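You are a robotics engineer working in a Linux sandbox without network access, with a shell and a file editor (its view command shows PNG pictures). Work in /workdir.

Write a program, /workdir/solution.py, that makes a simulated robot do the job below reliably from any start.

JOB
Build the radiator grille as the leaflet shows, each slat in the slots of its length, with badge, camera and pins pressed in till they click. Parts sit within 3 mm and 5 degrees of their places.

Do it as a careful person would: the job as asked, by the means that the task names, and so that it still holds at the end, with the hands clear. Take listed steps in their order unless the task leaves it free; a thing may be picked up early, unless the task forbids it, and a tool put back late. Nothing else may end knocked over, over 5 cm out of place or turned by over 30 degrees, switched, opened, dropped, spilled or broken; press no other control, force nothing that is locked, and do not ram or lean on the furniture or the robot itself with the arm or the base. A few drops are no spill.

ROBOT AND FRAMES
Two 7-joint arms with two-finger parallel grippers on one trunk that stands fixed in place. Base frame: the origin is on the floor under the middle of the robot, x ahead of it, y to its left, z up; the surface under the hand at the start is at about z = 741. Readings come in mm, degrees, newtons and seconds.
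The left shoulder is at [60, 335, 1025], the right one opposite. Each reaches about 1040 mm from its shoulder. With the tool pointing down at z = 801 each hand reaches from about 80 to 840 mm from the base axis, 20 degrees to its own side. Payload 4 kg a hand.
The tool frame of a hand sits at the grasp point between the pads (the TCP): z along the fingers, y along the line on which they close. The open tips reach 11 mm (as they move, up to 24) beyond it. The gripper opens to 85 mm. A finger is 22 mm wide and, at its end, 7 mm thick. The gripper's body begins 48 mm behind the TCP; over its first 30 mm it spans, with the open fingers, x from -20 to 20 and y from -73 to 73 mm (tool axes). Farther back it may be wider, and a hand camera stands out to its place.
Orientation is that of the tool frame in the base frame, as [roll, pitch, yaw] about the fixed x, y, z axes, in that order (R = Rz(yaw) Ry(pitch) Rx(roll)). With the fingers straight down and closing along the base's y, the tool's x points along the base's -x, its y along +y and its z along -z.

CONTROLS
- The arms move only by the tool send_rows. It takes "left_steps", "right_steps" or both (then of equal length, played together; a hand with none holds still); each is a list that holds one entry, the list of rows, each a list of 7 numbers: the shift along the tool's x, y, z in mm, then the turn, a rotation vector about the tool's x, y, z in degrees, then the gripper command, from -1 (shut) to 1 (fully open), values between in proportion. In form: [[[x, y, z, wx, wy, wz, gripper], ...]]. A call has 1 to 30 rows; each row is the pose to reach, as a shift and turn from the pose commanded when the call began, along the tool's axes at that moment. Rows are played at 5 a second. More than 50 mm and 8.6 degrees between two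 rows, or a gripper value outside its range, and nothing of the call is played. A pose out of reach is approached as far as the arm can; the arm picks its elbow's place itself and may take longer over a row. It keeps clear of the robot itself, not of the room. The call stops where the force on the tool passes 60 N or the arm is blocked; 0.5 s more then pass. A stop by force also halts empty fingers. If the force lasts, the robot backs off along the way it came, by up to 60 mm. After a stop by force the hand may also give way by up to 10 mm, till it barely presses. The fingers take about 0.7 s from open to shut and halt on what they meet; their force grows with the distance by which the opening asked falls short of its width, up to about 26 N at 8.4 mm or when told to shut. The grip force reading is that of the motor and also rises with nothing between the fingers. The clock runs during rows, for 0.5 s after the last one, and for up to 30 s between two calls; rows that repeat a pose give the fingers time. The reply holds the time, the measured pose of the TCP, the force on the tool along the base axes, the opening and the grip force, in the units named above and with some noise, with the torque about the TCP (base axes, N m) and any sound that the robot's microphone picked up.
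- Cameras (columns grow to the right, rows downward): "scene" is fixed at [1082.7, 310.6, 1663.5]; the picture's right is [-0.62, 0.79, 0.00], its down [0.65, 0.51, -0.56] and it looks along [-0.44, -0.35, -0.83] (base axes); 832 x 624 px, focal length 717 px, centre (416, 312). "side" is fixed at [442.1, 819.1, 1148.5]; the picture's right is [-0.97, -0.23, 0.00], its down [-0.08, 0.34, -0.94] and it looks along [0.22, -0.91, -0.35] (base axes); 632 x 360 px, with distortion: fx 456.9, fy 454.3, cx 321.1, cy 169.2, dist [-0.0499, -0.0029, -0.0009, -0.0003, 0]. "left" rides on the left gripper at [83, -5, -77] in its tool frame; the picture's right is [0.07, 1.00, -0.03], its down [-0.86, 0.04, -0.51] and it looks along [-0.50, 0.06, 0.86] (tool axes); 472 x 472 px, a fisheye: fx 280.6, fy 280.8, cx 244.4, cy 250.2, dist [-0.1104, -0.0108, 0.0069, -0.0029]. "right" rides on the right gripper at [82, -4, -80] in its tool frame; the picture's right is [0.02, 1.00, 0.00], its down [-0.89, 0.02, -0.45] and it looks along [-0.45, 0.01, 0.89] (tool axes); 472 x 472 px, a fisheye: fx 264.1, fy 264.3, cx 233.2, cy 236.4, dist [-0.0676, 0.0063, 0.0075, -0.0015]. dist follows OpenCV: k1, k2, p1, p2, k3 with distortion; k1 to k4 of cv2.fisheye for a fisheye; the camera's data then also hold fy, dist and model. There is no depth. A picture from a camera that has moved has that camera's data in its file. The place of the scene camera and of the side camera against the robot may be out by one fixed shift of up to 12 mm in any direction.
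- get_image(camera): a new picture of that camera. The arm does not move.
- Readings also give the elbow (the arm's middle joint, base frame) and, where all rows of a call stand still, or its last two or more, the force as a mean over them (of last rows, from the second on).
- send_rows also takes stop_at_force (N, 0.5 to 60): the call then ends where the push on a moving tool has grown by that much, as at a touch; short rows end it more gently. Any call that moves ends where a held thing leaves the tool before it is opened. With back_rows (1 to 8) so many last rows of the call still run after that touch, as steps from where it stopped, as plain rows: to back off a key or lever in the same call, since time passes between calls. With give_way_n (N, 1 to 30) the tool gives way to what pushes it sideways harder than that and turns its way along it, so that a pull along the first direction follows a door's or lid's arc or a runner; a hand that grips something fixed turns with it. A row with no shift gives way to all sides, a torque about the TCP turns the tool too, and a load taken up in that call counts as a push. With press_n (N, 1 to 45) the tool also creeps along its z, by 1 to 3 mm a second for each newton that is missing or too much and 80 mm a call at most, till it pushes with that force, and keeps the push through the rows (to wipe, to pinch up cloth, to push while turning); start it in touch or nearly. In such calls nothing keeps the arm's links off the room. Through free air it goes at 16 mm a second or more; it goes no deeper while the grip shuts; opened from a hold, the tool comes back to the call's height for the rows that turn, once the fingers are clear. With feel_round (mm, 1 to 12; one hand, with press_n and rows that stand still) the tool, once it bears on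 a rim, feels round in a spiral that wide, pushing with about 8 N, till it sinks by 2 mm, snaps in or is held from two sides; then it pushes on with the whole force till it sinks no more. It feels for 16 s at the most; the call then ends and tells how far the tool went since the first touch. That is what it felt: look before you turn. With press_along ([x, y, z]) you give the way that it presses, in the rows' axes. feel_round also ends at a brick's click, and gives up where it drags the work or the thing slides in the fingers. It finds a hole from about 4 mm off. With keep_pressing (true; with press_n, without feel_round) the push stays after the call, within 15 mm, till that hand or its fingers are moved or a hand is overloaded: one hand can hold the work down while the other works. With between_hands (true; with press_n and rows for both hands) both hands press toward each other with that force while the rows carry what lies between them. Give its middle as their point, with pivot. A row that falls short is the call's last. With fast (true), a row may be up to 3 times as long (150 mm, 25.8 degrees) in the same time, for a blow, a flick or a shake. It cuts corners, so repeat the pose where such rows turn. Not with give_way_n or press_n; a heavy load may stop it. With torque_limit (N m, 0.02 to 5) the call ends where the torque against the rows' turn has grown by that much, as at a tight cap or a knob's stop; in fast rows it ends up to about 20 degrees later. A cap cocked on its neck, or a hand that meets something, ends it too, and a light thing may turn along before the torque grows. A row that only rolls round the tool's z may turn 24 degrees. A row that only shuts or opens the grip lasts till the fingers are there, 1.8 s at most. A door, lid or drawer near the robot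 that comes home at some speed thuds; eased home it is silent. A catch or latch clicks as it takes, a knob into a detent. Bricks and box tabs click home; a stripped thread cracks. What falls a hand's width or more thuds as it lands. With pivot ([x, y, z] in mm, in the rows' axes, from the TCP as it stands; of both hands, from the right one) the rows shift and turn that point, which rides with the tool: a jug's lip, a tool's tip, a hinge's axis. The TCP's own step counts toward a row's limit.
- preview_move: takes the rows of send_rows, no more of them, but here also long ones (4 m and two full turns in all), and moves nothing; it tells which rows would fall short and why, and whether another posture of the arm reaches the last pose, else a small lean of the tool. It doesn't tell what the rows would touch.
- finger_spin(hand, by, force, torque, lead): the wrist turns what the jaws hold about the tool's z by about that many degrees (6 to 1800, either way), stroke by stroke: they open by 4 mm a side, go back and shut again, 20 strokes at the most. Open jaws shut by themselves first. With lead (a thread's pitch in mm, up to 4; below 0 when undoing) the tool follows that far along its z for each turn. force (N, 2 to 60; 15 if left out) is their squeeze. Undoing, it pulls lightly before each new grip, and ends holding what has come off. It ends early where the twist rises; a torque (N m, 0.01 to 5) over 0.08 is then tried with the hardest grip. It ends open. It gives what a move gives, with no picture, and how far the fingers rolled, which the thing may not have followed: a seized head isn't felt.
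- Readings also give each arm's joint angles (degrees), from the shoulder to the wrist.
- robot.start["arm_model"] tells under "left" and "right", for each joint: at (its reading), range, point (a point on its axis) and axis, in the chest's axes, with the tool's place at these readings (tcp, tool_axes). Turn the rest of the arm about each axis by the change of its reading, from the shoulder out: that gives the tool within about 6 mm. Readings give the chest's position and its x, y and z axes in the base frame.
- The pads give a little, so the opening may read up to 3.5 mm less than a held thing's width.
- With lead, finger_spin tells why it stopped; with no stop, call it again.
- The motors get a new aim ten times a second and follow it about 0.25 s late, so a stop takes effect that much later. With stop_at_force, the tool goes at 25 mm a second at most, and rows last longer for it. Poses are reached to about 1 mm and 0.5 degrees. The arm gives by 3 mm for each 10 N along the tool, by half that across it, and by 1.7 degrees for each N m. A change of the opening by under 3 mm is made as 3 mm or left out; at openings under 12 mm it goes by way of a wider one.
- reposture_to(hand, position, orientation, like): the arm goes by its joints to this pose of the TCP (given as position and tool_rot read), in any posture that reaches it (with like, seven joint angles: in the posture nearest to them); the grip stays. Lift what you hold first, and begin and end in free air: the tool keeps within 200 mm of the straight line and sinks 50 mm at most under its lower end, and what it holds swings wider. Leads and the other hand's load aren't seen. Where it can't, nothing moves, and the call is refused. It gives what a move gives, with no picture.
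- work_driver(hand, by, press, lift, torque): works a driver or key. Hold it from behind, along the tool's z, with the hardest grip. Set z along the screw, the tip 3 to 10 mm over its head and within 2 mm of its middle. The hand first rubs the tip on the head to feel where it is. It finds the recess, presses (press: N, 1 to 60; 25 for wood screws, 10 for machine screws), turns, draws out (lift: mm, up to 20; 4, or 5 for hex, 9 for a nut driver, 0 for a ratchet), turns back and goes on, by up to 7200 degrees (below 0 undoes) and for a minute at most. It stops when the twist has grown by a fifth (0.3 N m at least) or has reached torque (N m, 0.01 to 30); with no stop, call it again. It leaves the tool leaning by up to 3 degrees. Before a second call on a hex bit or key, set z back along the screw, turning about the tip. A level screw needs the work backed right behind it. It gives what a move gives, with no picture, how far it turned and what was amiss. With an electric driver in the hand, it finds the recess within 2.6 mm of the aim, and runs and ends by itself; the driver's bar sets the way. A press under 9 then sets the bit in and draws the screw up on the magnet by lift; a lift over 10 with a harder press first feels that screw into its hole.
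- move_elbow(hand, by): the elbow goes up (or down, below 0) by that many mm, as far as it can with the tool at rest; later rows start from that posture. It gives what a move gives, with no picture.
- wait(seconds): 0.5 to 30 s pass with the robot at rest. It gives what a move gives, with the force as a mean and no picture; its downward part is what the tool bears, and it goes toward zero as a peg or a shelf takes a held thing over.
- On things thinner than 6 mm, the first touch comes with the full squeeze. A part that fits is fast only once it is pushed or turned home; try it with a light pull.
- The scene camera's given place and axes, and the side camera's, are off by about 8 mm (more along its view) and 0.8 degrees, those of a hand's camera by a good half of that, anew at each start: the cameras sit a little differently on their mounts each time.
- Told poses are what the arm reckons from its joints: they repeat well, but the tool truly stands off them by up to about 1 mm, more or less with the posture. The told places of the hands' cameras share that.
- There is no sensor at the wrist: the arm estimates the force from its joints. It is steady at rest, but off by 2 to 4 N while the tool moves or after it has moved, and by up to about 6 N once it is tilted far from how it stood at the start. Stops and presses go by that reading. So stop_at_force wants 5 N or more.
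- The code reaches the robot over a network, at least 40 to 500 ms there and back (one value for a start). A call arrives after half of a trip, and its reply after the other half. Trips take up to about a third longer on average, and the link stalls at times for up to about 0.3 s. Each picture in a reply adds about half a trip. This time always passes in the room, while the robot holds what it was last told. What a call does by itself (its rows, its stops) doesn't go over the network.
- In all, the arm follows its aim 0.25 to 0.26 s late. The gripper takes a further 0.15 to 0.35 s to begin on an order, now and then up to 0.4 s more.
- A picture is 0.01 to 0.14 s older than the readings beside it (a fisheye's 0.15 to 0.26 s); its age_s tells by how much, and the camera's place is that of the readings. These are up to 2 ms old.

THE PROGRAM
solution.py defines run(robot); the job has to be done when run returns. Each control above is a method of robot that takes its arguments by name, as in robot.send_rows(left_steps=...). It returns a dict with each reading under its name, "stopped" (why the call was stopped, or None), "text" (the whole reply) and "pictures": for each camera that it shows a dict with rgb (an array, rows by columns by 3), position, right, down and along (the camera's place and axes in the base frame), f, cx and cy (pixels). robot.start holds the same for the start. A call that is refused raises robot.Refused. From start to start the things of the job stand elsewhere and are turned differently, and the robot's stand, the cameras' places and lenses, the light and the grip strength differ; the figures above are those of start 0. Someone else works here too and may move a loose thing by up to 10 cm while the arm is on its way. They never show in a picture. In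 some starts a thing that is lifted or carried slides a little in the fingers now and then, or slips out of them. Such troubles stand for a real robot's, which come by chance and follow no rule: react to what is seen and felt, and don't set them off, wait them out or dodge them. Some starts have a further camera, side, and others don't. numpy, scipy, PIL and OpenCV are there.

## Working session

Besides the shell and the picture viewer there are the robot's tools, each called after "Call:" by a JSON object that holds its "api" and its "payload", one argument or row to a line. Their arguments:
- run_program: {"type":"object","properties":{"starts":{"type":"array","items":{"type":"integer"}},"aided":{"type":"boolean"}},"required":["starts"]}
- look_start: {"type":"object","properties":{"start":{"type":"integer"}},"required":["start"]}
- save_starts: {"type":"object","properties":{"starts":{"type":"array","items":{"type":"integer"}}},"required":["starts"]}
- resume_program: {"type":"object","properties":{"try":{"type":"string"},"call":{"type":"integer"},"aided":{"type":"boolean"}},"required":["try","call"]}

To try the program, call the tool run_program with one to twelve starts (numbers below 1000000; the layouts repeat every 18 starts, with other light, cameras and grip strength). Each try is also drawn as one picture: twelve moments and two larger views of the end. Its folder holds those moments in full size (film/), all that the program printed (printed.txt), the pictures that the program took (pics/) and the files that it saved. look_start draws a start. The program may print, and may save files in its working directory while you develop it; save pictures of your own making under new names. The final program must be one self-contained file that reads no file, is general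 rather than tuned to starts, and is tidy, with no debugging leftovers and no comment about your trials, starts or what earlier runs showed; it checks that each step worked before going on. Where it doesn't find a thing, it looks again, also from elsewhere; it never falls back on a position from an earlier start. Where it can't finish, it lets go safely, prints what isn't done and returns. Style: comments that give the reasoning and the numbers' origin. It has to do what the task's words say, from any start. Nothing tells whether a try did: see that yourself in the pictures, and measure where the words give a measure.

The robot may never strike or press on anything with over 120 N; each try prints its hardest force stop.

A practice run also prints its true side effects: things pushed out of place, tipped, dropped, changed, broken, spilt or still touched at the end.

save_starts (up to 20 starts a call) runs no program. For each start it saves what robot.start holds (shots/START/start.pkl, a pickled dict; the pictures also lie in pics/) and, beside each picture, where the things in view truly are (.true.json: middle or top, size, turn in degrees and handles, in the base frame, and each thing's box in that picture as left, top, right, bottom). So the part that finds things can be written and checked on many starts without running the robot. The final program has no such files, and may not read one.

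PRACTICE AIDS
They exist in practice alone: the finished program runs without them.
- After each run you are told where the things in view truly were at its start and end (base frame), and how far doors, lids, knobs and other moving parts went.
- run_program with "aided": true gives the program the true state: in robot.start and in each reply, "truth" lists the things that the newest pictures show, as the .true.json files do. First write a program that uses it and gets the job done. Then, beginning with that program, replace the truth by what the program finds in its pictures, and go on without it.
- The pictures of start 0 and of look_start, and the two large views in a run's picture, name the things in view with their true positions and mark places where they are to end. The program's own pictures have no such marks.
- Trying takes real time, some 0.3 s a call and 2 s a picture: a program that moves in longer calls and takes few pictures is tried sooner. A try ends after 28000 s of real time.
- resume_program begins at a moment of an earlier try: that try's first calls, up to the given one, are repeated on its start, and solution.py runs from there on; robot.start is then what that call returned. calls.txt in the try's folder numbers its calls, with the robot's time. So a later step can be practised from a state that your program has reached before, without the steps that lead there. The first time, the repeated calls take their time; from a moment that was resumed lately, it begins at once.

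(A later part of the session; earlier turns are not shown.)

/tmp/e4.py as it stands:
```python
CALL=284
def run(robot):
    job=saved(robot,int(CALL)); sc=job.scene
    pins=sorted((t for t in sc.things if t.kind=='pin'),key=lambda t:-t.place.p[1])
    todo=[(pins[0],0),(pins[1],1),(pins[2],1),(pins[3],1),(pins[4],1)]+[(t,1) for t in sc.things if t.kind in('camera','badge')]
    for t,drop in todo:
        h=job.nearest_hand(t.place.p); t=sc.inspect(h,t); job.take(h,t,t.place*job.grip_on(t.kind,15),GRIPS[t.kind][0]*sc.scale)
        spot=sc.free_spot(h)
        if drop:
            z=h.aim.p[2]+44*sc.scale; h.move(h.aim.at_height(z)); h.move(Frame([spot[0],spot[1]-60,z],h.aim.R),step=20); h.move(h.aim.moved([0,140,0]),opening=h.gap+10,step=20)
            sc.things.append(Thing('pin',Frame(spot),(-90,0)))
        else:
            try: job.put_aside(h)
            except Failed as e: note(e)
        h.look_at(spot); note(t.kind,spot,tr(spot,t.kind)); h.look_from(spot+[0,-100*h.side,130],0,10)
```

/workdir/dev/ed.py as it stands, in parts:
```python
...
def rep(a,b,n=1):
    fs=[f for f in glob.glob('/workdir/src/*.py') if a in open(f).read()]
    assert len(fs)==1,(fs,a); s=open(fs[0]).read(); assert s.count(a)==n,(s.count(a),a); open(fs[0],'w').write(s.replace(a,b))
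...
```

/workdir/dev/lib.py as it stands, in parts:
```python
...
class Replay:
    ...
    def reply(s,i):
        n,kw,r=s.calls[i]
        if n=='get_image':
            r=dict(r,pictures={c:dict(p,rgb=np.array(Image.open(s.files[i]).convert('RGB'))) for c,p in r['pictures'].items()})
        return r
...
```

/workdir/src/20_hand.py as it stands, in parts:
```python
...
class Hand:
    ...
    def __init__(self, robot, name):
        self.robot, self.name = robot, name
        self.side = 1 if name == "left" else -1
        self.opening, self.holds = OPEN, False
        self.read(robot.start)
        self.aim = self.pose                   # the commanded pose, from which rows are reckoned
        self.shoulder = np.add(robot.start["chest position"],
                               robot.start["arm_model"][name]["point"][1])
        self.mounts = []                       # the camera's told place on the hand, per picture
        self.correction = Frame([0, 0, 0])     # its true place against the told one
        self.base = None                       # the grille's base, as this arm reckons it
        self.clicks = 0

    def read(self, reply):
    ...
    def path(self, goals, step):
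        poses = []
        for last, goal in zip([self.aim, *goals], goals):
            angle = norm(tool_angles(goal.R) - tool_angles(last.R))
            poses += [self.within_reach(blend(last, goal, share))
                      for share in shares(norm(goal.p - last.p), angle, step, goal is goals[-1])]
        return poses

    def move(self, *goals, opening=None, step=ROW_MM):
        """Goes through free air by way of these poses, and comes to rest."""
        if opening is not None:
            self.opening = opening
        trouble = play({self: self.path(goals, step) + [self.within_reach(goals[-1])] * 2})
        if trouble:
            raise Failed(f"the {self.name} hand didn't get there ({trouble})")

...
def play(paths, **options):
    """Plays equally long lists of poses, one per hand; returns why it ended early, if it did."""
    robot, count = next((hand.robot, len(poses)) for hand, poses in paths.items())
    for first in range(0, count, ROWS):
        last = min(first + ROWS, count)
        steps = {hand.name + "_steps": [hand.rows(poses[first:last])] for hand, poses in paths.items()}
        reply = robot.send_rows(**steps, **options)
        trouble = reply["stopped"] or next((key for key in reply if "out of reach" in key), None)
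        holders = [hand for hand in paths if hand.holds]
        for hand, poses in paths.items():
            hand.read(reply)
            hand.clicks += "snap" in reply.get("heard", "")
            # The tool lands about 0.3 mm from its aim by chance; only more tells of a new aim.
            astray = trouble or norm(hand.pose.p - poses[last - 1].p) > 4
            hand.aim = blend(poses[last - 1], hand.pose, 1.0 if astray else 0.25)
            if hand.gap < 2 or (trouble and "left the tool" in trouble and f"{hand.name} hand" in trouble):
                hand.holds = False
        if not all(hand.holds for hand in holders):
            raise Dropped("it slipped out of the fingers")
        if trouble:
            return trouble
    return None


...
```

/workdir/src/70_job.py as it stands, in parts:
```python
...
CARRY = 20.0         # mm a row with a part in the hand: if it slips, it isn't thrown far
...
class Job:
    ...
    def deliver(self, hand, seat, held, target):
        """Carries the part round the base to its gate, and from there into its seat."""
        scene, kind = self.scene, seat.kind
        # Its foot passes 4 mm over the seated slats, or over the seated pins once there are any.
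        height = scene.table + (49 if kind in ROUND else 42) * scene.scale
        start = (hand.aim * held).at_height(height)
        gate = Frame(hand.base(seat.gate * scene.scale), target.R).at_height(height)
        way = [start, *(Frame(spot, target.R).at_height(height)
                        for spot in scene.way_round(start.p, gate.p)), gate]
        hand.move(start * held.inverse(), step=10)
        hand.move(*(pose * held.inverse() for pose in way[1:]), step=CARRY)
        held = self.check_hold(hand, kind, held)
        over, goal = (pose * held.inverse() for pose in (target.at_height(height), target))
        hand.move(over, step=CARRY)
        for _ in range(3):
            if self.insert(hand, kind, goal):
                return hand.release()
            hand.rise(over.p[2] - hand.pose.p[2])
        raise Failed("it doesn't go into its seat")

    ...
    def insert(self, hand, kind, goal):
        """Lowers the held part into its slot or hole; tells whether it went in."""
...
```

```bash
cd /workdir; cat dev/spy.py dev/build.py dev/ed.py dev/e4.py dev/calls.py dev/lib.py
```

```text
# ---- development harness (not part of the final program) ----
import pickle as _pickle, traceback as _tb, time as _time
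_F = None
_CALLS = []
def note(*a):
    global _F
    if _F is None: _F = open('notes.txt', 'w')
    f = lambda v: (np.round(v, 2).tolist() if isinstance(v, (np.ndarray, float, np.floating)) else
                   f'<{np.round(v.p, 2).tolist()} {v.yaw:.2f}>' if isinstance(v, Frame) else v)
    print(f"[{len(_CALLS)}]", " ".join(map(str, map(f, a))).replace("np.float64", ""), file=_F, flush=True)
class _Spy:
    def __init__(s, robot):
        s._r = robot; s.start = robot.start; s.Refused = robot.Refused; s.truth = robot.start.get('truth')
    def __getattr__(s, name):
        def call(**kw):
            try: r = getattr(s._r, name)(**kw)
            except s._r.Refused as e:
                _CALLS.append((name, kw, {'refused': str(e)})); note('REFUSED', name, e); raise
            k = dict(r); k['pictures'] = {c: {a: b for a, b in p.items() if a != 'rgb'} for c, p in (r.get('pictures') or {}).items()}
            _CALLS.append((name, kw, k))
            if r.get('truth') and name == 'get_image': s.truth = r['truth']
            ex = {a: b for a, b in r.items() if a not in s.start and 'allow' not in a and 'mean force' not in a and a not in ('taken', 'truth')}
            ex = {a: b for a, b in ex.items() if not a.startswith('stopped in') and a != 'stops so far'}
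            if ex or r.get('stopped'): note('  reply', (r.get('stopped') or '').split(';')[0].replace('the force on the tool changed by as much as was asked', 'touch'), ex or '')
            return r
        return call
_ROBOT = []
def tr(p, kind=''):
    T = _ROBOT[0].truth or [] if _ROBOT else []
    if isinstance(T, dict): T = T['things']
    T = [t for t in T if kind in t['name']]
    if T:
        t = min(T, key=lambda t: norm(np.array(t['centre']) - p)); return t['name'], t['centre'], t['yaw'], t['tilt'], t['foot_top_z'][0]
_STATES = {}
def checkpoint(job):
    sc = job.scene; F = lambda f: f and (f.p, f.R); T = lambda ts: [(t.kind, F(t.place), t.rest, t.likeness, t.width) for t in ts]
    _STATES[len(_CALLS)] = dict(things=T(sc.things), surround=F(sc.surround), filled=[s.filled for s in job.seats], opening={h.name: h.opening for h in job.hands})
    if 'grey' not in _STATES: _STATES['grey'] = np.packbits(np.abs(sc.chart.layer(8)[GREY]) > .4)
    _pickle.dump(dict(table=sc.table, S=sc.scale, rough=F(sc.base), sockets=T(sc.sockets), base={h.name: F(h.base) for h in job.hands}, corr={h.name: F(h.correction) for h in job.hands}, at=_STATES), open('state.pkl', 'wb'))
    return 'CHECKPOINT %d' % sum(s.filled for s in job.seats)
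def verdict(job):
    """end pictures for judging"""
    if job.scene.base is None: return
    for h in job.hands:
        h.look_from(h.base([-45, 70 * h.side, 215]), h.base.yaw, 15)
        h.look_from(h.base([-260, 60 * h.side, 130]), h.base.yaw, 55); h.park()
    return 'END'
_run = run
def run(robot):
    t = _time.process_time()
    _ROBOT[:] = [_Spy(robot)]
    try: _run(_ROBOT[0])
    except Exception: note(_tb.format_exc()); print('CRASH', _tb.format_exc()[-120:])
    finally:
        note('cpu', _time.process_time() - t)
        if not hasattr(robot, 'replay_marker') or robot.replay_marker is not True:
            _pickle.dump((dict(robot.start, pictures={}), _CALLS), open('log.pkl', 'wb'))
import builtins as _b
def print(*a, **k):
    """keeps the tool's reply short"""
    if k or str(a[0]).startswith(('CRASH', 'Not fitted', 'The grille', 'Stopping')): _b.print(*a, **k)
    else: note('PRINT', *a)
import sys,glob,re
def source(extra=None,final=False):
    s=''.join(open(f).read() for f in sorted(glob.glob('/workdir/src/*.py')))
    if final: return ''.join(l for l in s.splitlines(True) if not re.match(r'\s*note\(',l)).rstrip()+'\n'
    if extra:
        s+=open(extra).read()
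        if len(sys.argv)>2:
            import pickle,base64
            d='/workdir/runs/'+sys.argv[2]; start=pickle.load(open(d+'/log.pkl','rb'))[0]
            s+='\n_SAVED=%r\n'%base64.b64encode(pickle.dumps((start['arm_model'],open(d+'/state.pkl','rb').read())))
            s+=open('/workdir/dev/resume.py').read()
    return s+open('/workdir/dev/spy.py').read()
if __name__=='__main__':
    a=sys.argv[1] if len(sys.argv)>1 else None
    s=source(None,True) if a=='final' else source(a)
    from lint import lint; lint(s,a=='final'); open('/workdir/solution.py','w').write(s); print(len(s.splitlines()),'lines')
import glob
def rep(a,b,n=1):
    fs=[f for f in glob.glob('/workdir/src/*.py') if a in open(f).read()]
    assert len(fs)==1,(fs,a); s=open(fs[0]).read(); assert s.count(a)==n,(s.count(a),a); open(fs[0],'w').write(s.replace(a,b))
def between(a,b,new):
    """replaces from a (included) up to b (excluded)"""
    fs=[f for f in glob.glob('/workdir/src/*.py') if a in open(f).read()]
    assert len(fs)==1,(fs,a); s=open(fs[0]).read(); i=s.index(a); j=s.index(b,i+1); open(fs[0],'w').write(s[:i]+new+s[j:])
def run(robot):
    job=saved(robot,int(CALL)); sc=job.scene
    pins=sorted((t for t in sc.things if t.kind=='pin'),key=lambda t:-t.place.p[1])
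    todo=[(pins[0],0),(pins[1],1),(pins[2],1),(pins[3],1),(pins[4],1)]+[(t,1) for t in sc.things if t.kind in('camera','badge')]
    for t,drop in todo:
        h=job.nearest_hand(t.place.p); t=sc.inspect(h,t); job.take(h,t,t.place*job.grip_on(t.kind,15),GRIPS[t.kind][0]*sc.scale)
        spot=sc.free_spot(h)
        if drop:
            z=h.aim.p[2]+44*sc.scale; h.move(h.aim.at_height(z)); h.move(Frame([spot[0],spot[1]-60,z],h.aim.R),step=20); h.move(h.aim.moved([0,140,0]),opening=h.gap+10,step=20)
            sc.things.append(Thing('pin',Frame(spot),(-90,0)))
        else:
            try: job.put_aside(h)
            except Failed as e: note(e)
        h.look_at(spot); note(t.kind,spot,tr(spot,t.kind)); h.look_from(spot+[-110,0,120],0,50)
import pickle,sys,numpy as np
s,c=pickle.load(open('/workdir/runs/'+sys.argv[1]+'/log.pkl','rb'))
for a in sys.argv[2:]:
    lo,hi=(map(int,a.split('-')) if '-' in a else (int(a),)*2)
    for i in range(lo,hi+1):
        n,kw,r=c[i-1]
        hs=[h for h in('left','right') if h+'_steps' in kw or kw.get('hand')==h]
        if n=='get_image': print(i,n,kw['camera']); continue
        for h in hs:
            print(i,h,len(kw.get(h+'_steps',[[]])[0]),{k:v for k,v in kw.items() if 'steps' not in k and 'along' not in k},'t',r.get('time_s'),r.get(h+'_position'),r.get(h+'_tool_rot'),'F',r.get(h+'_force'),'T',r.get(h+'_wrist_torque'),'gap',r.get(h+'_finger_gap'),(r.get('stopped') or '')[:40])
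"""offline: the program's names, plus loading of runs"""
import sys,os,glob,pickle,json,time
sys.path.insert(0,'/workdir/dev')
from build import source
from mont import mont
_p=f'/tmp/sol_{os.getpid()}.py'; open(_p,'w').write(source().replace('_run = run','_run = globals().get("run")'))
exec(compile(open(_p).read(),_p,'exec'))
from PIL import Image
np.set_printoptions(suppress=True,linewidth=170,precision=2)
_F=sys.stdout
class Replay:
    replay_marker=True
    class Refused(Exception): pass
    class End(BaseException): pass
    def __init__(s,d):
        s.d=d if d.startswith('/') else '/workdir/runs/'+d
        s.start,s.calls=pickle.load(open(s.d+'/log.pkl','rb')); s.i=0
        fs=sorted((f for f in glob.glob(s.d+'/pics/*.png') if not os.path.basename(f).startswith('000_')),key=lambda f:int(os.path.basename(f).split('_')[0]))
        idx=[i for i,c in enumerate(s.calls) if c[0]=='get_image']
        s.files=dict(zip(idx,fs[len(fs)-len(idx):] if len(fs)>len(idx) else fs))
    def reply(s,i):
        n,kw,r=s.calls[i]
        if n=='get_image':
            r=dict(r,pictures={c:dict(p,rgb=np.array(Image.open(s.files[i]).convert('RGB'))) for c,p in r['pictures'].items()})
        return r
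    def __getattr__(s,name):
        def call(**kw):
            if s.i>=len(s.calls) or s.calls[s.i][0]!=name: raise s.End(f'replay ends at {s.i}')
            s.i+=1
            r=s.reply(s.i-1)
            if 'refused' in r: raise s.Refused(r['refused'])
            return r
        return call
def load(d,upto=10**9,only=None):
    """hands and {call number: View}"""
    r=Replay(d); H={n:Hand(r,n) for n in('left','right')}; V={}
    for i,(n,kw,rep) in enumerate(r.calls[:upto]):
        if n=='get_image' and kw['camera'] in H:
            if only is not None and i+1 not in only and len(H[kw['camera']].mounts)>10: continue
            r.i=i; V[i+1]=H[kw['camera']].look(); V[i+1].truth=rep.get('truth')
        elif 'left_position' in rep:
            for h in H.values(): h.read(rep)
    return r,H,V
def truth(start):
    d={}
    for f in glob.glob(f'/workdir/shots/{start%18}/pics/*.true.json'):
        for t in json.load(open(f))['things']: d[(t['name'],tuple(t['centre']))]=t
    return list(d.values())
def top(view,frame,box,res=.2,gamma=.6,ticks=10,axes=((0,-1,0),(1,0,0))):
    """rectified picture; right=-y, up=x of the frame; box=(u0,u1,v0,v1)"""
    us=np.arange(box[0],box[1],res); vs=np.arange(box[3],box[2],-res)
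    P=frame(us[None,:,None]*np.array(axes[0],float)+vs[:,None,None]*np.array(axes[1],float))
    im=cv2.remap(view.rgb,view.project(P).astype(np.float32),None,cv2.INTER_CUBIC)
    im=(255*(im/255.)**gamma).astype(np.uint8)
    if ticks:
      for v in range(int(np.ceil(box[2]/ticks))*ticks,int(box[3])+1,ticks):
        r=int(round((box[3]-v)/res)); cv2.putText(im,str(v),(0,r+4),0,.35,(0,0,255))
        for u in range(int(np.ceil(box[0]/ticks))*ticks,int(box[1])+1,ticks):
            k=int(round((u-box[0])/res)); cv2.circle(im,(k,r),1,(0,255,255),-1); cv2.putText(im,str(u),(k-10,10),0,.35,(0,0,255))
    return im
def overlay(view,fit_or_shape,pose=None,scale=None,zoom=3,pad=15,hiders=(),gamma=.7,crop=True):
    shape=fit_or_shape
    f=find_edges(view,shape,pose,scale,1.2,hiders)
    im=cv2.resize((255*(view.rgb/255.)**gamma).astype(np.uint8),None,fx=zoom,fy=zoom,interpolation=cv2.INTER_CUBIC)
    if not len(f): return im
    P=pose(f[:,:3]*scale); uv=(view.project(P)+.5)*zoom-.5; miss=((P-f[:,3:6])*f[:,6:9]).sum(1)
    for (u,v),m,c,px in zip(uv,miss,f[:,10],f[:,9]):
        cv2.circle(im,(int(round(u)),int(round(v))),1,(0,255,0) if c>.5 and abs(m)<max(.7,1.2*px) else (255,0,0),-1)
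    if not crop: return im
    a=np.maximum(uv.min(0)-pad*zoom,0).astype(int); b=(uv.max(0)+pad*zoom).astype(int)
    return np.ascontiguousarray(im[a[1]:b[1],a[0]:b[0]])
def survey(s):
    H,V=pickle.load(open(f'/tmp/sv{s}.pkl','rb'))
    for v in V.values(): v.sheen=v.rgb[...,2]-np.float32(.45)*v.rgb[...,0]; v.toned=None
    return [v for v in V.values() if v.gap>50],np.mean([h.table for h in H.values()])
def loadrun(d,**k):
    r,H,V=load(d,**k); st=pickle.load(open(r.d+'/state.pkl','rb'))
    for n,h in H.items(): h.correction=Frame(*st['corr'][n]); h.base=Frame(*st['base'][n])
    return r,H,V,st
def measured(view,shape,pose,scale,hiders=(),reach=1.5):
    """rows: model point (3), seen point at the same height (2), mirrored to y>=0"""
    f=find_edges(view,shape,pose,scale,reach,hiders); f=f[f[:,10]>.7]
    e=pose.local(view.camera.p)/scale; q=pose.local(f[:,3:6])/scale
    q=e+(q-e)*((f[:,2]-e[2])/(q[:,2]-e[2]))[:,None]
    return np.column_stack([f[:,:3],q[:,:2]])
def fold(M): M=M.copy(); s=np.where(M[:,1]<0,-1,1); M[:,1]*=s; M[:,4]*=s; return M
def fitcircle(M,c,r=5):
    q=M[norm(M[:,:2]-c)<r][:,3:]
    return least_squares(lambda x:norm(q-x[:2])-x[2],[*c,r*.7],loss='soft_l1',f_scale=.3).x
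def fitpoly(M,half,z):
    """moves the corners of a half outline onto the seen points"""
    half=np.array(half,float); M=M[np.abs(M[:,2]-z)<.01]
    def segs(h): o=mirrored([tuple(p) for p in h]); return o,np.roll(o,-1,0)
    a,b=segs(half); t=np.clip(((M[:,None,:2]-a)*(b-a)).sum(-1)/((b-a)**2).sum(-1),0,1); d=norm(a+t[...,None]*(b-a)-M[:,None,:2]); k=d.argmin(1); ok=d.min(1)<.1; q=M[ok,3:]; k=k[ok]
    def res(x):
        h=half+x.reshape(-1,2)*np.column_stack([np.ones(len(half)),half[:,1]!=0]); a,b=segs(h); u=unit(b-a)[k]; w=q-a[k]
        return np.r_[u[:,0]*w[:,1]-u[:,1]*w[:,0],x*.3]
    return (half+least_squares(res,np.zeros(half.size),loss='soft_l1',f_scale=.3).x.reshape(-1,2)).round(1).tolist()
def scene_of(d,lo,hi,call=None):
    """a Scene from the pictures lo..hi of a run"""
    r,H,V,st=loadrun(d,upto=hi,only=range(lo,hi+1)); seats=leaflet_steps(); sc=Scene(list(H.values()),seats)
    sc.table,sc.scale,sc.base=st['table'],st['S'],Frame(*st['rough'])
    sc.sockets=[Thing(k,Frame(*f),r_,l,k in ROUND) for k,f,r_,l,w in st['sockets']]; sc.things=list(sc.sockets)
    ks=[k for k in st['at'] if k!='grey' and k<=lo]
    if ks:
        at=st['at'][max(ks)]
        for s,f in zip(seats,at['filled']): s.filled=f
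        sc.things=[Thing(k,Frame(*f),r_,l,k in ROUND) for k,f,r_,l,w in at['things']]
    sc.chart=Chart([v for k,v in V.items() if lo<=k<=hi],sc.table,TABLE_AREA,2); sc.V=V
    return sc
def show_stock(sc,f='v/a.png'):
    L=sc.chart.layer(8); im=np.stack([np.abs(L[GREY]),np.abs(sc.chart.layer(24)[GREY]),sc.known(sc.chart)*.5],-1); im=cv2.resize(np.uint8(255*np.clip(im,0,1)),None,fx=1.5,fy=1.5)
    for t in sc.things:
        r,c=sc.chart.cells(t.place.p); cv2.circle(im,(int(c*1.5),int(r*1.5)),12,(0,255,255) if t.kind else (255,0,255),1)
    Image.fromarray(im[::-1,::-1]).save(f)
```

View /workdir/start0/pics/000_scene.png

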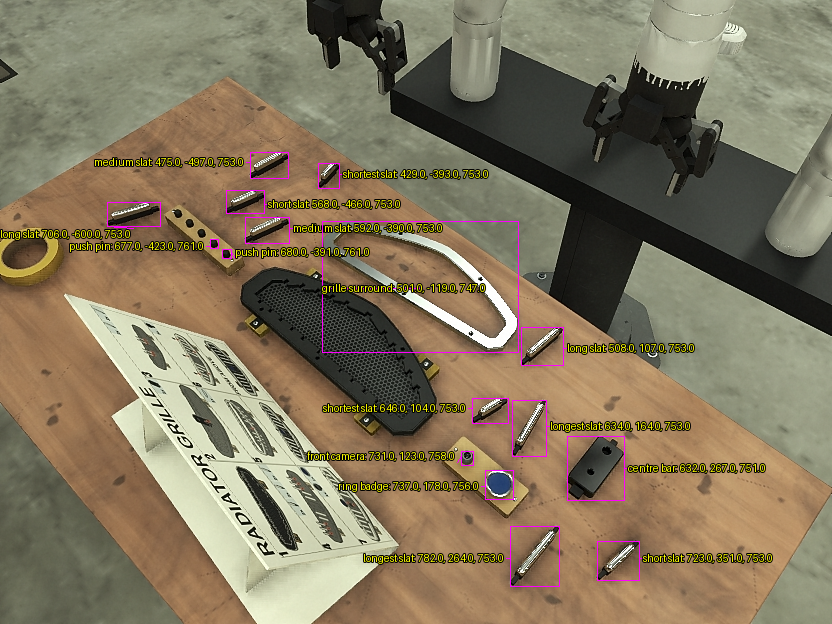

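```bash
cd /workdir && cat > /tmp/p.py <<'EOF'
import sys; sys.path.insert(0,'dev')
from ed import *
rep("""        self.clicks = 0
""","""        self.clicked = False                   # the part that it is fitting has snapped in
""")
rep("""hand.clicks += "snap" in reply.get("heard", "")""","""hand.clicked |= "snap" in reply.get("heard", "")""")
rep("""        hand.move(over, step=CARRY)
        for _ in range(3):""","""        hand.move(over, step=CARRY)
        hand.clicked = False
        for _ in range(3):""")
EOF
python /tmp/p.py && python dev/build.py && cat dev/resume.py && grep -h heard runs/019_*/notes.txt | sed 's/.*heard/heard/' | sort | uniq -c; nproc; free -g
```

```text
1755 lines
def saved(robot,call):
    import base64,pickle
    model,st=pickle.loads(base64.b64decode(_SAVED)); robot.start=dict(robot.start,arm_model=model); st=pickle.loads(st)
    job=Job(robot); sc=job.scene; at=st['at'][max(k for k in st['at'] if k!='grey' and k<=call)]
    def T(ts):
        out=[]
        for k,f,r,l,w in ts: t=Thing(k,Frame(*f),r,l,k in ROUND); t.width=w; out.append(t)
        return out
    for h in job.hands: h.correction=Frame(*st['corr'][h.name]); h.base=Frame(*st['base'][h.name]); h.opening=at['opening'][h.name]
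    sc.table,sc.scale,sc.base,sc.sockets,sc.things=st['table'],st['S'],Frame(*st['rough']),T(st['sockets']),T(at['things'])
    sc.surround=at['surround'] and Frame(*at['surround'])
    for s,f in zip(job.seats,at['filled']): s.filled=f
    sc.chart=Chart([],sc.table,TABLE_AREA,2); sh=sc.chart.points.shape[:2]
    sc.chart.layers[8]=np.array([np.unpackbits(st['at']['grey'])[:sh[0]*sh[1]].reshape(sh)]*4,np.float32)
    return job
     30 heard': 'snap'}
2
               total        used        free      shared  buff/cache   available
Mem:               3           0           3           0           0           3
Swap:              0           0           0
```

Call:
{"api": "run_program", "payload": {
  "starts": [2,3,4,5,7,8,15,16],
  "aided": true
}}

```text
start 2: the program ran to its end; ended at 1070 s after 501 calls; force stops 0; side effects: none; picture: runs/023_start2/film.png
truly, at the start (base frame, mm): longest slat middle [608.0, 323.0, 761.0], turned -65.0 degrees; longest slat middle [685.0, -258.0, 761.0], turned -94.0 degrees; long slat middle [599.0, 243.0, 761.0], turned -83.0 degrees; long slat middle [497.0, -356.0, 761.0], turned -71.0 degrees; medium slat middle [523.0, -449.0, 761.0], turned 111.0 degrees; medium slat middle [653.0, -334.0, 761.0], turned 72.0 degrees; short slat middle [648.0, 388.0, 761.0], turned 62.0 degrees; short slat middle [578.0, 206.0, 761.0], turned 89.0 degrees; shortest slat middle [456.0, 181.0, 761.0], turned 103.0 degrees; shortest slat middle [818.0, -484.0, 761.0], turned 115.0 degrees; centre bar middle [513.0, 346.0, 758.0], turned -98.0 degrees; grille surround middle [524.0, -40.0, 755.0], turned -99.0 degrees; ring badge middle [713.0, 261.0, 764.0], turned -89.0 degrees; front camera middle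 [714.0, 205.0, 766.0], turned -89.0 degrees; push pin middle [722.0, -311.0, 769.0], turned -89.0 degrees; push pin middle [722.0, -343.0, 769.0], turned -89.0 degrees
truly, at the end (base frame, mm): longest slat middle [695.0, -17.0, 776.0], turned -89.0 degrees; longest slat middle [697.0, -99.0, 776.0], turned -89.0 degrees; long slat middle [698.0, 8.0, 776.0], turned -89.0 degrees; long slat middle [700.0, -125.0, 776.0], turned -89.0 degrees; medium slat middle [704.0, -150.0, 776.0], turned 91.0 degrees; medium slat middle [702.0, 33.0, 776.0], turned 91.0 degrees; short slat middle [709.0, -174.0, 776.0], turned 91.0 degrees; short slat middle [706.0, 58.0, 776.0], turned 91.0 degrees; shortest slat middle [712.0, 84.0, 776.0], turned 91.0 degrees; shortest slat middle [715.0, -200.0, 776.0], turned 92.0 degrees; centre bar middle [692.0, -58.0, 773.0], turned -89.0 degrees; grille surround middle [692.0, -58.0, 779.0], turned -89.0 degrees; ring badge middle [707.0, -58.0, 782.0], turned -89.0 degrees; front camera middle [667.0, -59.0, 784.0], turned -89.0 degrees; push pin middle [750.0, -58.0, 781.0], turned -89.0 degrees; push pin middle [651.0, 22.0, 781.0], turned -89.0 degrees
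The grille is built.

start 3: the program ran to its end; ended at 1084 s after 484 calls; force stops 0; side effects: none; picture: runs/023_start3/film.png
truly, at the start (base frame, mm): longest slat middle [550.0, -322.0, 746.0], turned 101.0 degrees; longest slat middle [479.0, -292.0, 746.0], turned -70.0 degrees; long slat middle [554.0, -404.0, 746.0], turned -103.0 degrees; long slat middle [796.0, 330.0, 746.0], turned -86.0 degrees; medium slat middle [807.0, -534.0, 746.0], turned -123.0 degrees; medium slat middle [457.0, -388.0, 746.0], turned -66.0 degrees; short slat middle [647.0, 245.0, 746.0], turned -108.0 degrees; short slat middle [633.0, 157.0, 746.0], turned 118.0 degrees; shortest slat middle [816.0, 259.0, 746.0], turned -80.0 degrees; shortest slat middle [578.0, 218.0, 746.0], turned -72.0 degrees; centre bar middle [634.0, 338.0, 743.0], turned -80.0 degrees; grille surround middle [550.0, -70.0, 740.0], turned -88.0 degrees; ring badge middle [738.0, 236.0, 749.0], turned -93.0 degrees; front camera middle [736.0, 180.0, 751.0], turned -93.0 degrees; push pin middle [712.0, -336.0, 753.0], turned -93.0 degrees; push pin middle [710.0, -368.0, 753.0], turned -93.0 degrees
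truly, at the end (base frame, mm): longest slat middle [699.0, -122.0, 760.0], turned 87.0 degrees; longest slat middle [703.0, -42.0, 760.0], turned -93.0 degrees; long slat middle [707.0, -17.0, 760.0], turned -93.0 degrees; long slat middle [701.0, -147.0, 760.0], turned -93.0 degrees; medium slat middle [705.0, -173.0, 760.0], turned -93.0 degrees; medium slat middle [712.0, 8.0, 760.0], turned -93.0 degrees; short slat middle [708.0, -198.0, 760.0], turned -93.0 degrees; short slat middle [719.0, 33.0, 760.0], turned 87.0 degrees; shortest slat middle [712.0, -223.0, 760.0], turned -93.0 degrees; shortest slat middle [726.0, 58.0, 760.0], turned -93.0 degrees; centre bar middle [698.0, -82.0, 758.0], turned -93.0 degrees; grille surround middle [698.0, -82.0, 764.0], turned -93.0 degrees; ring badge middle [713.0, -83.0, 767.0], turned -93.0 degrees; front camera middle [673.0, -81.0, 768.0], turned -93.0 degrees; push pin middle [755.0, -84.0, 766.0], turned -93.0 degrees; push pin middle [662.0, 1.0, 766.0], turned -93.0 degrees
The grille is built.

start 4: the program ran to its end; ended at 1149 s after 488 calls; force stops 0; side effects: none; picture: runs/023_start4/film.png
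truly, at the start (base frame, mm): longest slat middle [492.0, -463.0, 759.0], turned -107.0 degrees; longest slat middle [562.0, 160.0, 759.0], turned 102.0 degrees; long slat middle [543.0, -313.0, 759.0], turned -94.0 degrees; long slat middle [589.0, -355.0, 759.0], turned -107.0 degrees; medium slat middle [854.0, 205.0, 759.0], turned 54.0 degrees; medium slat middle [597.0, -452.0, 759.0], turned 61.0 degrees; short slat middle [713.0, 324.0, 759.0], turned 69.0 degrees; short slat middle [808.0, -488.0, 759.0], turned 106.0 degrees; shortest slat middle [509.0, 241.0, 759.0], turned 84.0 degrees; shortest slat middle [606.0, 208.0, 759.0], turned -104.0 degrees; centre bar middle [552.0, 336.0, 757.0], turned -123.0 degrees; grille surround middle [508.0, -82.0, 752.0], turned -83.0 degrees; ring badge middle [727.0, 232.0, 763.0], turned -92.0 degrees; front camera middle [725.0, 168.0, 765.0], turned -92.0 degrees; push pin middle [707.0, -334.0, 768.0], turned -92.0 degrees; push pin middle [706.0, -371.0, 768.0], turned -92.0 degrees
truly, at the end (base frame, mm): longest slat middle [691.0, -137.0, 776.0], turned -93.0 degrees; longest slat middle [695.0, -43.0, 776.0], turned 88.0 degrees; long slat middle [699.0, -14.0, 776.0], turned -92.0 degrees; long slat middle [693.0, -165.0, 776.0], turned -92.0 degrees; medium slat middle [705.0, 15.0, 776.0], turned 88.0 degrees; medium slat middle [697.0, -194.0, 776.0], turned 88.0 degrees; short slat middle [711.0, 44.0, 776.0], turned 88.0 degrees; short slat middle [702.0, -223.0, 776.0], turned 88.0 degrees; shortest slat middle [707.0, -253.0, 776.0], turned 88.0 degrees; shortest slat middle [719.0, 73.0, 776.0], turned -92.0 degrees; centre bar middle [689.0, -89.0, 774.0], turned -92.0 degrees; grille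 surround middle [689.0, -90.0, 780.0], turned -92.0 degrees; ring badge middle [706.0, -90.0, 784.0], turned -92.0 degrees; front camera middle [660.0, -88.0, 786.0], turned -92.0 degrees; push pin middle [755.0, -92.0, 782.0], turned -91.0 degrees; push pin middle [647.0, 6.0, 782.0], turned -91.0 degrees
The grille is built.

start 5: the program ran to its end; ended at 1064 s after 468 calls; force stops 0; side effects: none; picture: runs/023_start5/film.png
truly, at the start (base frame, mm): longest slat middle [500.0, -357.0, 759.0], turned -70.0 degrees; longest slat middle [584.0, -296.0, 759.0], turned -99.0 degrees; long slat middle [684.0, 364.0, 759.0], turned 121.0 degrees; long slat middle [518.0, 300.0, 759.0], turned 73.0 degrees; medium slat middle [629.0, -370.0, 759.0], turned -110.0 degrees; medium slat middle [600.0, 441.0, 759.0], turned -106.0 degrees; short slat middle [588.0, 196.0, 759.0], turned -77.0 degrees; short slat middle [612.0, -251.0, 759.0], turned -96.0 degrees; shortest slat middle [523.0, 228.0, 759.0], turned -110.0 degrees; shortest slat middle [515.0, -261.0, 759.0], turned -88.0 degrees; centre bar middle [529.0, 365.0, 756.0], turned -86.0 degrees; grille surround middle [531.0, -20.0, 752.0], turned -94.0 degrees; ring badge middle [703.0, 307.0, 762.0], turned -87.0 degrees; front camera middle [705.0, 251.0, 764.0], turned -87.0 degrees; push pin middle [731.0, -264.0, 766.0], turned -87.0 degrees; push pin middle [732.0, -297.0, 766.0], turned -87.0 degrees
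truly, at the end (base frame, mm): longest slat middle [698.0, -53.0, 773.0], turned -87.0 degrees; longest slat middle [694.0, 28.0, 773.0], turned -87.0 degrees; long slat middle [703.0, -79.0, 773.0], turned 93.0 degrees; long slat middle [696.0, 53.0, 773.0], turned 93.0 degrees; medium slat middle [708.0, -103.0, 773.0], turned -87.0 degrees; medium slat middle [698.0, 78.0, 773.0], turned -87.0 degrees; short slat middle [703.0, 104.0, 773.0], turned -87.0 degrees; short slat middle [713.0, -128.0, 773.0], turned -87.0 degrees; shortest slat middle [707.0, 129.0, 773.0], turned -87.0 degrees; shortest slat middle [721.0, -153.0, 773.0], turned -87.0 degrees; centre bar middle [693.0, -13.0, 771.0], turned -87.0 degrees; grille surround middle [692.0, -13.0, 777.0], turned -87.0 degrees; ring badge middle [708.0, -12.0, 780.0], turned -87.0 degrees; front camera middle [668.0, -14.0, 782.0], turned -87.0 degrees; push pin middle [750.0, -10.0, 779.0], turned -87.0 degrees; push pin middle [649.0, 66.0, 779.0], turned -86.0 degrees
The grille is built.

start 7: the program ran to its end; ended at 1072 s after 476 calls; force stops 0; side effects: none; picture: runs/023_start7/film.png
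truly, at the start (base frame, mm): longest slat middle [844.0, -507.0, 749.0], turned -73.0 degrees; longest slat middle [624.0, -447.0, 749.0], turned -48.0 degrees; long slat middle [739.0, 422.0, 749.0], turned 74.0 degrees; long slat middle [808.0, 250.0, 749.0], turned 61.0 degrees; medium slat middle [574.0, 153.0, 749.0], turned 116.0 degrees; medium slat middle [502.0, -329.0, 749.0], turned -89.0 degrees; short slat middle [575.0, 221.0, 749.0], turned 63.0 degrees; short slat middle [507.0, 179.0, 749.0], turned -110.0 degrees; shortest slat middle [635.0, -304.0, 749.0], turned -104.0 degrees; shortest slat middle [643.0, -337.0, 749.0], turned -105.0 degrees; centre bar middle [510.0, 368.0, 746.0], turned -103.0 degrees; grille surround middle [564.0, -65.0, 743.0], turned -91.0 degrees; ring badge middle [737.0, 258.0, 752.0], turned -92.0 degrees; front camera middle [735.0, 202.0, 754.0], turned -92.0 degrees; push pin middle [721.0, -314.0, 757.0], turned -92.0 degrees; push pin middle [720.0, -346.0, 757.0], turned -92.0 degrees
truly, at the end (base frame, mm): longest slat middle [704.0, -102.0, 764.0], turned -92.0 degrees; longest slat middle [707.0, -20.0, 764.0], turned -92.0 degrees; long slat middle [707.0, -126.0, 764.0], turned 88.0 degrees; long slat middle [710.0, 5.0, 764.0], turned 88.0 degrees; medium slat middle [715.0, 30.0, 764.0], turned 89.0 degrees; medium slat middle [710.0, -152.0, 764.0], turned -92.0 degrees; short slat middle [714.0, -177.0, 764.0], turned 88.0 degrees; short slat middle [721.0, 56.0, 764.0], turned -92.0 degrees; shortest slat middle [727.0, 80.0, 764.0], turned -92.0 degrees; shortest slat middle [719.0, -202.0, 764.0], turned -91.0 degrees; centre bar middle [702.0, -60.0, 761.0], turned -92.0 degrees;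 grille surround middle [702.0, -60.0, 767.0], turned -92.0 degrees; ring badge middle [717.0, -60.0, 770.0], turned -92.0 degrees; front camera middle [677.0, -59.0, 772.0], turned -91.0 degrees; push pin middle [760.0, -62.0, 769.0], turned -91.0 degrees; push pin middle [665.0, 22.0, 769.0], turned -91.0 degrees
The grille is built.

start 8: the program ran to its end; ended at 1482 s after 751 calls; force stops 2, the hardest at 60 N; side effects: none; picture: runs/023_start8/film.png
truly, at the start (base frame, mm): longest slat middle [647.0, -296.0, 747.0], turned -79.0 degrees; longest slat middle [648.0, -256.0, 747.0], turned -75.0 degrees; long slat middle [634.0, 494.0, 747.0], turned 118.0 degrees; long slat middle [544.0, 229.0, 747.0], turned 114.0 degrees; medium slat middle [701.0, -449.0, 747.0], turned -63.0 degrees; medium slat middle [462.0, 255.0, 747.0], turned -104.0 degrees; short slat middle [592.0, 288.0, 747.0], turned -56.0 degrees; short slat middle [696.0, 387.0, 747.0], turned -88.0 degrees; shortest slat middle [529.0, -414.0, 747.0], turned -66.0 degrees; shortest slat middle [547.0, -290.0, 747.0], turned -77.0 degrees; centre bar middle [537.0, 428.0, 744.0], turned -82.0 degrees; grille surround middle [501.0, -35.0, 740.0], turned -88.0 degrees; ring badge middle [696.0, 331.0, 750.0], turned -86.0 degrees; front camera middle [701.0, 269.0, 752.0], turned -86.0 degrees; push pin middle [740.0, -235.0, 755.0], turned -86.0 degrees; push pin middle [743.0, -271.0, 755.0], turned -86.0 degrees
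truly, at the end (base frame, mm): longest slat middle [701.0, -37.0, 763.0], turned -86.0 degrees; longest slat middle [695.0, 53.0, 763.0], turned -86.0 degrees; long slat middle [708.0, -64.0, 763.0], turned 94.0 degrees; long slat middle [696.0, 82.0, 763.0], turned 94.0 degrees; medium slat middle [714.0, -91.0, 763.0], turned -86.0 degrees; medium slat middle [698.0, 110.0, 763.0], turned -86.0 degrees; short slat middle [702.0, 138.0, 763.0], turned -86.0 degrees; short slat middle [721.0, -119.0, 763.0], turned -86.0 degrees; shortest slat middle [730.0, -146.0, 763.0], turned -86.0 degrees; shortest slat middle [706.0, 166.0, 763.0], turned -86.0 degrees; centre bar middle [695.0, 8.0, 761.0], turned -86.0 degrees; grille surround middle [695.0, 7.0, 767.0], turned -86.0 degrees; ring badge middle [696.0, 331.0, 750.0], turned -86.0 degrees; front camera middle [701.0, 269.0, 752.0], turned -87.0 degrees; push pin middle [758.0, 13.0, 769.0], turned -88.0 degrees; push pin middle [644.0, 94.0, 769.0], turned -86.0 degrees
Stopping: the pin couldn't be fitted.
Not fitted: pin, camera, badge

start 15: the program ran to its end; ended at 1265 s after 528 calls; force stops 0; side effects: none; picture: runs/023_start15/film.png
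truly, at the start (base frame, mm): longest slat middle [593.0, -439.0, 757.0], turned -104.0 degrees; longest slat middle [534.0, -314.0, 757.0], turned -108.0 degrees; long slat middle [575.0, 199.0, 757.0], turned 87.0 degrees; long slat middle [589.0, 317.0, 757.0], turned 111.0 degrees; medium slat middle [800.0, 358.0, 757.0], turned 77.0 degrees; medium slat middle [578.0, 264.0, 757.0], turned 100.0 degrees; short slat middle [736.0, 447.0, 757.0], turned -61.0 degrees; short slat middle [613.0, -273.0, 757.0], turned -69.0 degrees; shortest slat middle [691.0, -473.0, 757.0], turned -61.0 degrees; shortest slat middle [651.0, -218.0, 757.0], turned -107.0 degrees; centre bar middle [536.0, 356.0, 754.0], turned -81.0 degrees; grille surround middle [509.0, -43.0, 750.0], turned -85.0 degrees; ring badge middle [699.0, 302.0, 760.0], turned -87.0 degrees; front camera middle [702.0, 237.0, 763.0], turned -87.0 degrees; push pin middle [724.0, -264.0, 766.0], turned -87.0 degrees; push pin middle [726.0, -301.0, 766.0], turned -87.0 degrees
truly, at the end (base frame, mm): longest slat middle [692.0, -69.0, 774.0], turned -87.0 degrees; longest slat middle [688.0, 25.0, 774.0], turned -87.0 degrees; long slat middle [690.0, 54.0, 774.0], turned 93.0 degrees; long slat middle [697.0, -97.0, 774.0], turned 93.0 degrees; medium slat middle [703.0, -126.0, 774.0], turned 93.0 degrees; medium slat middle [694.0, 83.0, 774.0], turned 93.0 degrees; short slat middle [698.0, 112.0, 774.0], turned -87.0 degrees; short slat middle [710.0, -155.0, 774.0], turned -87.0 degrees; shortest slat middle [719.0, -184.0, 774.0], turned -87.0 degrees; shortest slat middle [703.0, 142.0, 774.0], turned -88.0 degrees; centre bar middle [687.0, -23.0, 771.0], turned -87.0 degrees;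 grille surround middle [686.0, -22.0, 778.0], turned -87.0 degrees; ring badge middle [704.0, -22.0, 781.0], turned -88.0 degrees; front camera middle [658.0, -24.0, 783.0], turned -87.0 degrees; push pin middle [753.0, -19.0, 780.0], turned -88.0 degrees; push pin middle [637.0, 69.0, 780.0], turned -87.0 degrees
The grille is built.

start 16: the program ran to its end; ended at 1048 s after 573 calls; force stops 0; side effects: none; picture: runs/023_start16/film.png
truly, at the start (base frame, mm): longest slat middle [546.0, -406.0, 759.0], turned 78.0 degrees; longest slat middle [623.0, 161.0, 759.0], turned 65.0 degrees; long slat middle [643.0, 97.0, 759.0], turned 97.0 degrees; long slat middle [568.0, -357.0, 759.0], turned -76.0 degrees; medium slat middle [547.0, 240.0, 759.0], turned 78.0 degrees; medium slat middle [813.0, 240.0, 759.0], turned 58.0 degrees; short slat middle [689.0, -623.0, 759.0], turned 83.0 degrees; short slat middle [750.0, 310.0, 759.0], turned -108.0 degrees; shortest slat middle [421.0, -413.0, 759.0], turned -111.0 degrees; shortest slat middle [448.0, -495.0, 759.0], turned -111.0 degrees; centre bar middle [547.0, 293.0, 757.0], turned -90.0 degrees; grille surround middle [505.0, -90.0, 753.0], turned -88.0 degrees; ring badge middle [746.0, 183.0, 763.0], turned -96.0 degrees; front camera middle [739.0, 123.0, 765.0], turned -96.0 degrees; push pin middle [684.0, -383.0, 768.0], turned -96.0 degrees; push pin middle [680.0, -418.0, 768.0], turned -96.0 degrees
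truly, at the end (base frame, mm): longest slat middle [683.0, -177.0, 775.0], turned 83.0 degrees; longest slat middle [693.0, -90.0, 775.0], turned 84.0 degrees; long slat middle [699.0, -64.0, 775.0], turned 84.0 degrees; long slat middle [684.0, -204.0, 775.0], turned -96.0 degrees; medium slat middle [706.0, -38.0, 775.0], turned 84.0 degrees; medium slat middle [686.0, -232.0, 775.0], turned 84.0 degrees; short slat middle [687.0, -259.0, 775.0], turned 84.0 degrees; short slat middle [715.0, -11.0, 775.0], turned -96.0 degrees; shortest slat middle [421.0, -413.0, 759.0], turned -111.0 degrees; shortest slat middle [724.0, 15.0, 775.0], turned -96.0 degrees; centre bar middle [684.0, -133.0, 773.0], turned -97.0 degrees; grille surround middle [505.0, -90.0, 753.0], turned -88.0 degrees; ring badge middle [746.0, 183.0, 763.0], turned -96.0 degrees; front camera middle [739.0, 123.0, 765.0], turned -96.0 degrees; push pin middle [684.0, -383.0, 768.0], turned -96.0 degrees; push pin middle [680.0, -418.0, 768.0], turned -96.0 degrees
Stopping: the shortest slat couldn't be fitted.
Not fitted: shortest slat, surround, pin, pin, pin, pin, pin, camera, badge
```

```bash
cd /workdir; grep -n "PRINT" runs/023_*/notes.txt | cut -c1-170 | awk -F: '{print $1, $3, $4, $5}' | uniq -f2 -c | head -60
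```

```text
      1 runs/023_start15/notes.txt [74] PRINT centre bar  from close by the part looks different; trying again. 
      3 runs/023_start16/notes.txt [286] PRINT shortest slat  the right hand can't get over [ 421. -413.  747.]; trying again. 
      1 runs/023_start16/notes.txt [423] PRINT shortest slat  it isn't where it was; trying again. 
      1 runs/023_start16/notes.txt [480] PRINT shortest slat  the right hand can't get over [ 421. -413.  747.]; trying again. 
      1 runs/023_start2/notes.txt [109] PRINT longest slat  the part has been moved; trying again. 
      1 runs/023_start2/notes.txt [117] PRINT longest slat  the fingers met something on the way down; trying again. 
      1 runs/023_start8/notes.txt [219] PRINT short slat  the fingers met something on the way down; trying again. 
      1 runs/023_start8/notes.txt [574] PRINT pin  it isn't where it was; trying again. 
      1 runs/023_start8/notes.txt [685] PRINT pin  the fingers get no hold of the fallen part; trying again. 
```

```bash
cd /workdir && awk '/CHECKPOINT 16/{f=1} f' runs/023_start8/notes.txt | cut -c1-220 | head -70; echo; awk '/CHECKPOINT 10/{f=1} f' runs/023_start16/notes.txt | cut -c1-220 | head -20; grep stock runs/023_start16/notes.txt | head -1
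```

```text
[463] CHECKPOINT 16
[492] stock [(None, 0, 703.0, 238.0, 0.0)]
[518] stock []
[546] stock []
[572] stock [(None, 0, 707.0, 238.0, 0.0)]
[574] PRINT pin: it isn't where it was; trying again.
[603] stock []
[629] stock []
[657] stock [(None, 0, 706.0, 239.0, 0.0)]
[661] round [((0, 0), (0.24)), ((-90, 0), (0.21)), ((0, 180), (0.18))]
[661] INSPECT None -> None (0, 0) <[705.6, 237.95, 733.76] 3.61> 0 ('front camera', [701.0, 269.0, 752.0], -86.0, 0, 740.0)
[663]   reply stopped in row 22 (left hand): touch 
[665] FETCH [0.13, -0.04, 17.34] 0.0
[669]   reply stopped in row 21 (left hand): touch 
[671] FETCH [0.43, 0.36, 23.34] 0.0
[675]   reply stopped in row 23 (left hand): touch 
[677] FETCH [0.34, -0.69, 17.01] 0.0
[681]   reply stopped in row 20 (left hand): touch 
[683] FETCH [0.05, 0.18, 23.64] 0.0
[685] PRINT pin: the fingers get no hold of the fallen part; trying again.
[712] stock []
[740] stock []
[751] END
[751] cpu 54.86

[305] CHECKPOINT 10
[333] pattern 0.9599999785423279 <[504.0, -90.0, 746.56] 2.00>
[333] surround [(0.91)] <[504.05, -89.31, 746.56] 2.07>
[333] stock [(None, 0, 733.0, 97.0, 0.0)]
[361] pattern 0.9700000286102295 <[504.0, -88.0, 746.56] 2.00>
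[361] surround [(0.91)] <[504.01, -89.36, 746.56] 2.09>
[361] stock []
[387] pattern 0.9599999785423279 <[504.0, -90.0, 746.56] 2.00>
[387] surround [(0.91)] <[503.89, -89.35, 746.56] 2.08>
[387] stock [('shortest slat', 0, 421.0, -413.0, 0.85)]
[389] SIGHT shortest slat right 15 <[0.54, -0.49, 0.0] 0.11> 0.82
[389] PRINT shortest slat: the right hand can't get over [ 421. -413.  747.]; trying again.
[418] pattern 0.9599999785423279 <[504.0, -90.0, 746.56] 2.00>
[418] surround [(0.92)] <[504.05, -89.6, 746.56] 2.07>
[418] stock [('shortest slat', 0, 421.0, -413.0, 0.87), (None, 0, 739.0, 96.0, 0.0)]
[420] SIGHT shortest slat right 15 <[0.62, -0.54, 0.0] 0.12> 0.81
[420] PRINT shortest slat: the right hand can't get over [ 421. -413.  747.]; trying again.
[423] PRINT shortest slat: it isn't where it was; trying again.
[450] pattern 0.9700000286102295 <[504.0, -90.0, 746.56] 2.00>
[450] surround [(0.93)] <[504.17, -89.45, 746.56] 2.10>
[70] stock [('shortest slat', 0, 422.0, -413.0, 0.85), ('shortest slat', 0, 448.0, -495.0, 0.83), ('centre bar', 0, 547.0, 293.0, 0.99), ('longest slat', 0, 546.0, -406.0, 0.81), ('medium slat', 0, 547.0, 240.0, 0.85), ('long slat', 0, 568.0, -358.0, 0.8), ('longest slat', 0, 622.0, 161.0, 0.84), ('long slat', 0, 642.0, 97.0, 0.93), ('short slat', 0, 750.0, 309.0, 0.85), (None, 0, 740.0, 95.0, 0.0), ('medium slat', 0, 813.0, 240.0, 0.86)]
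```

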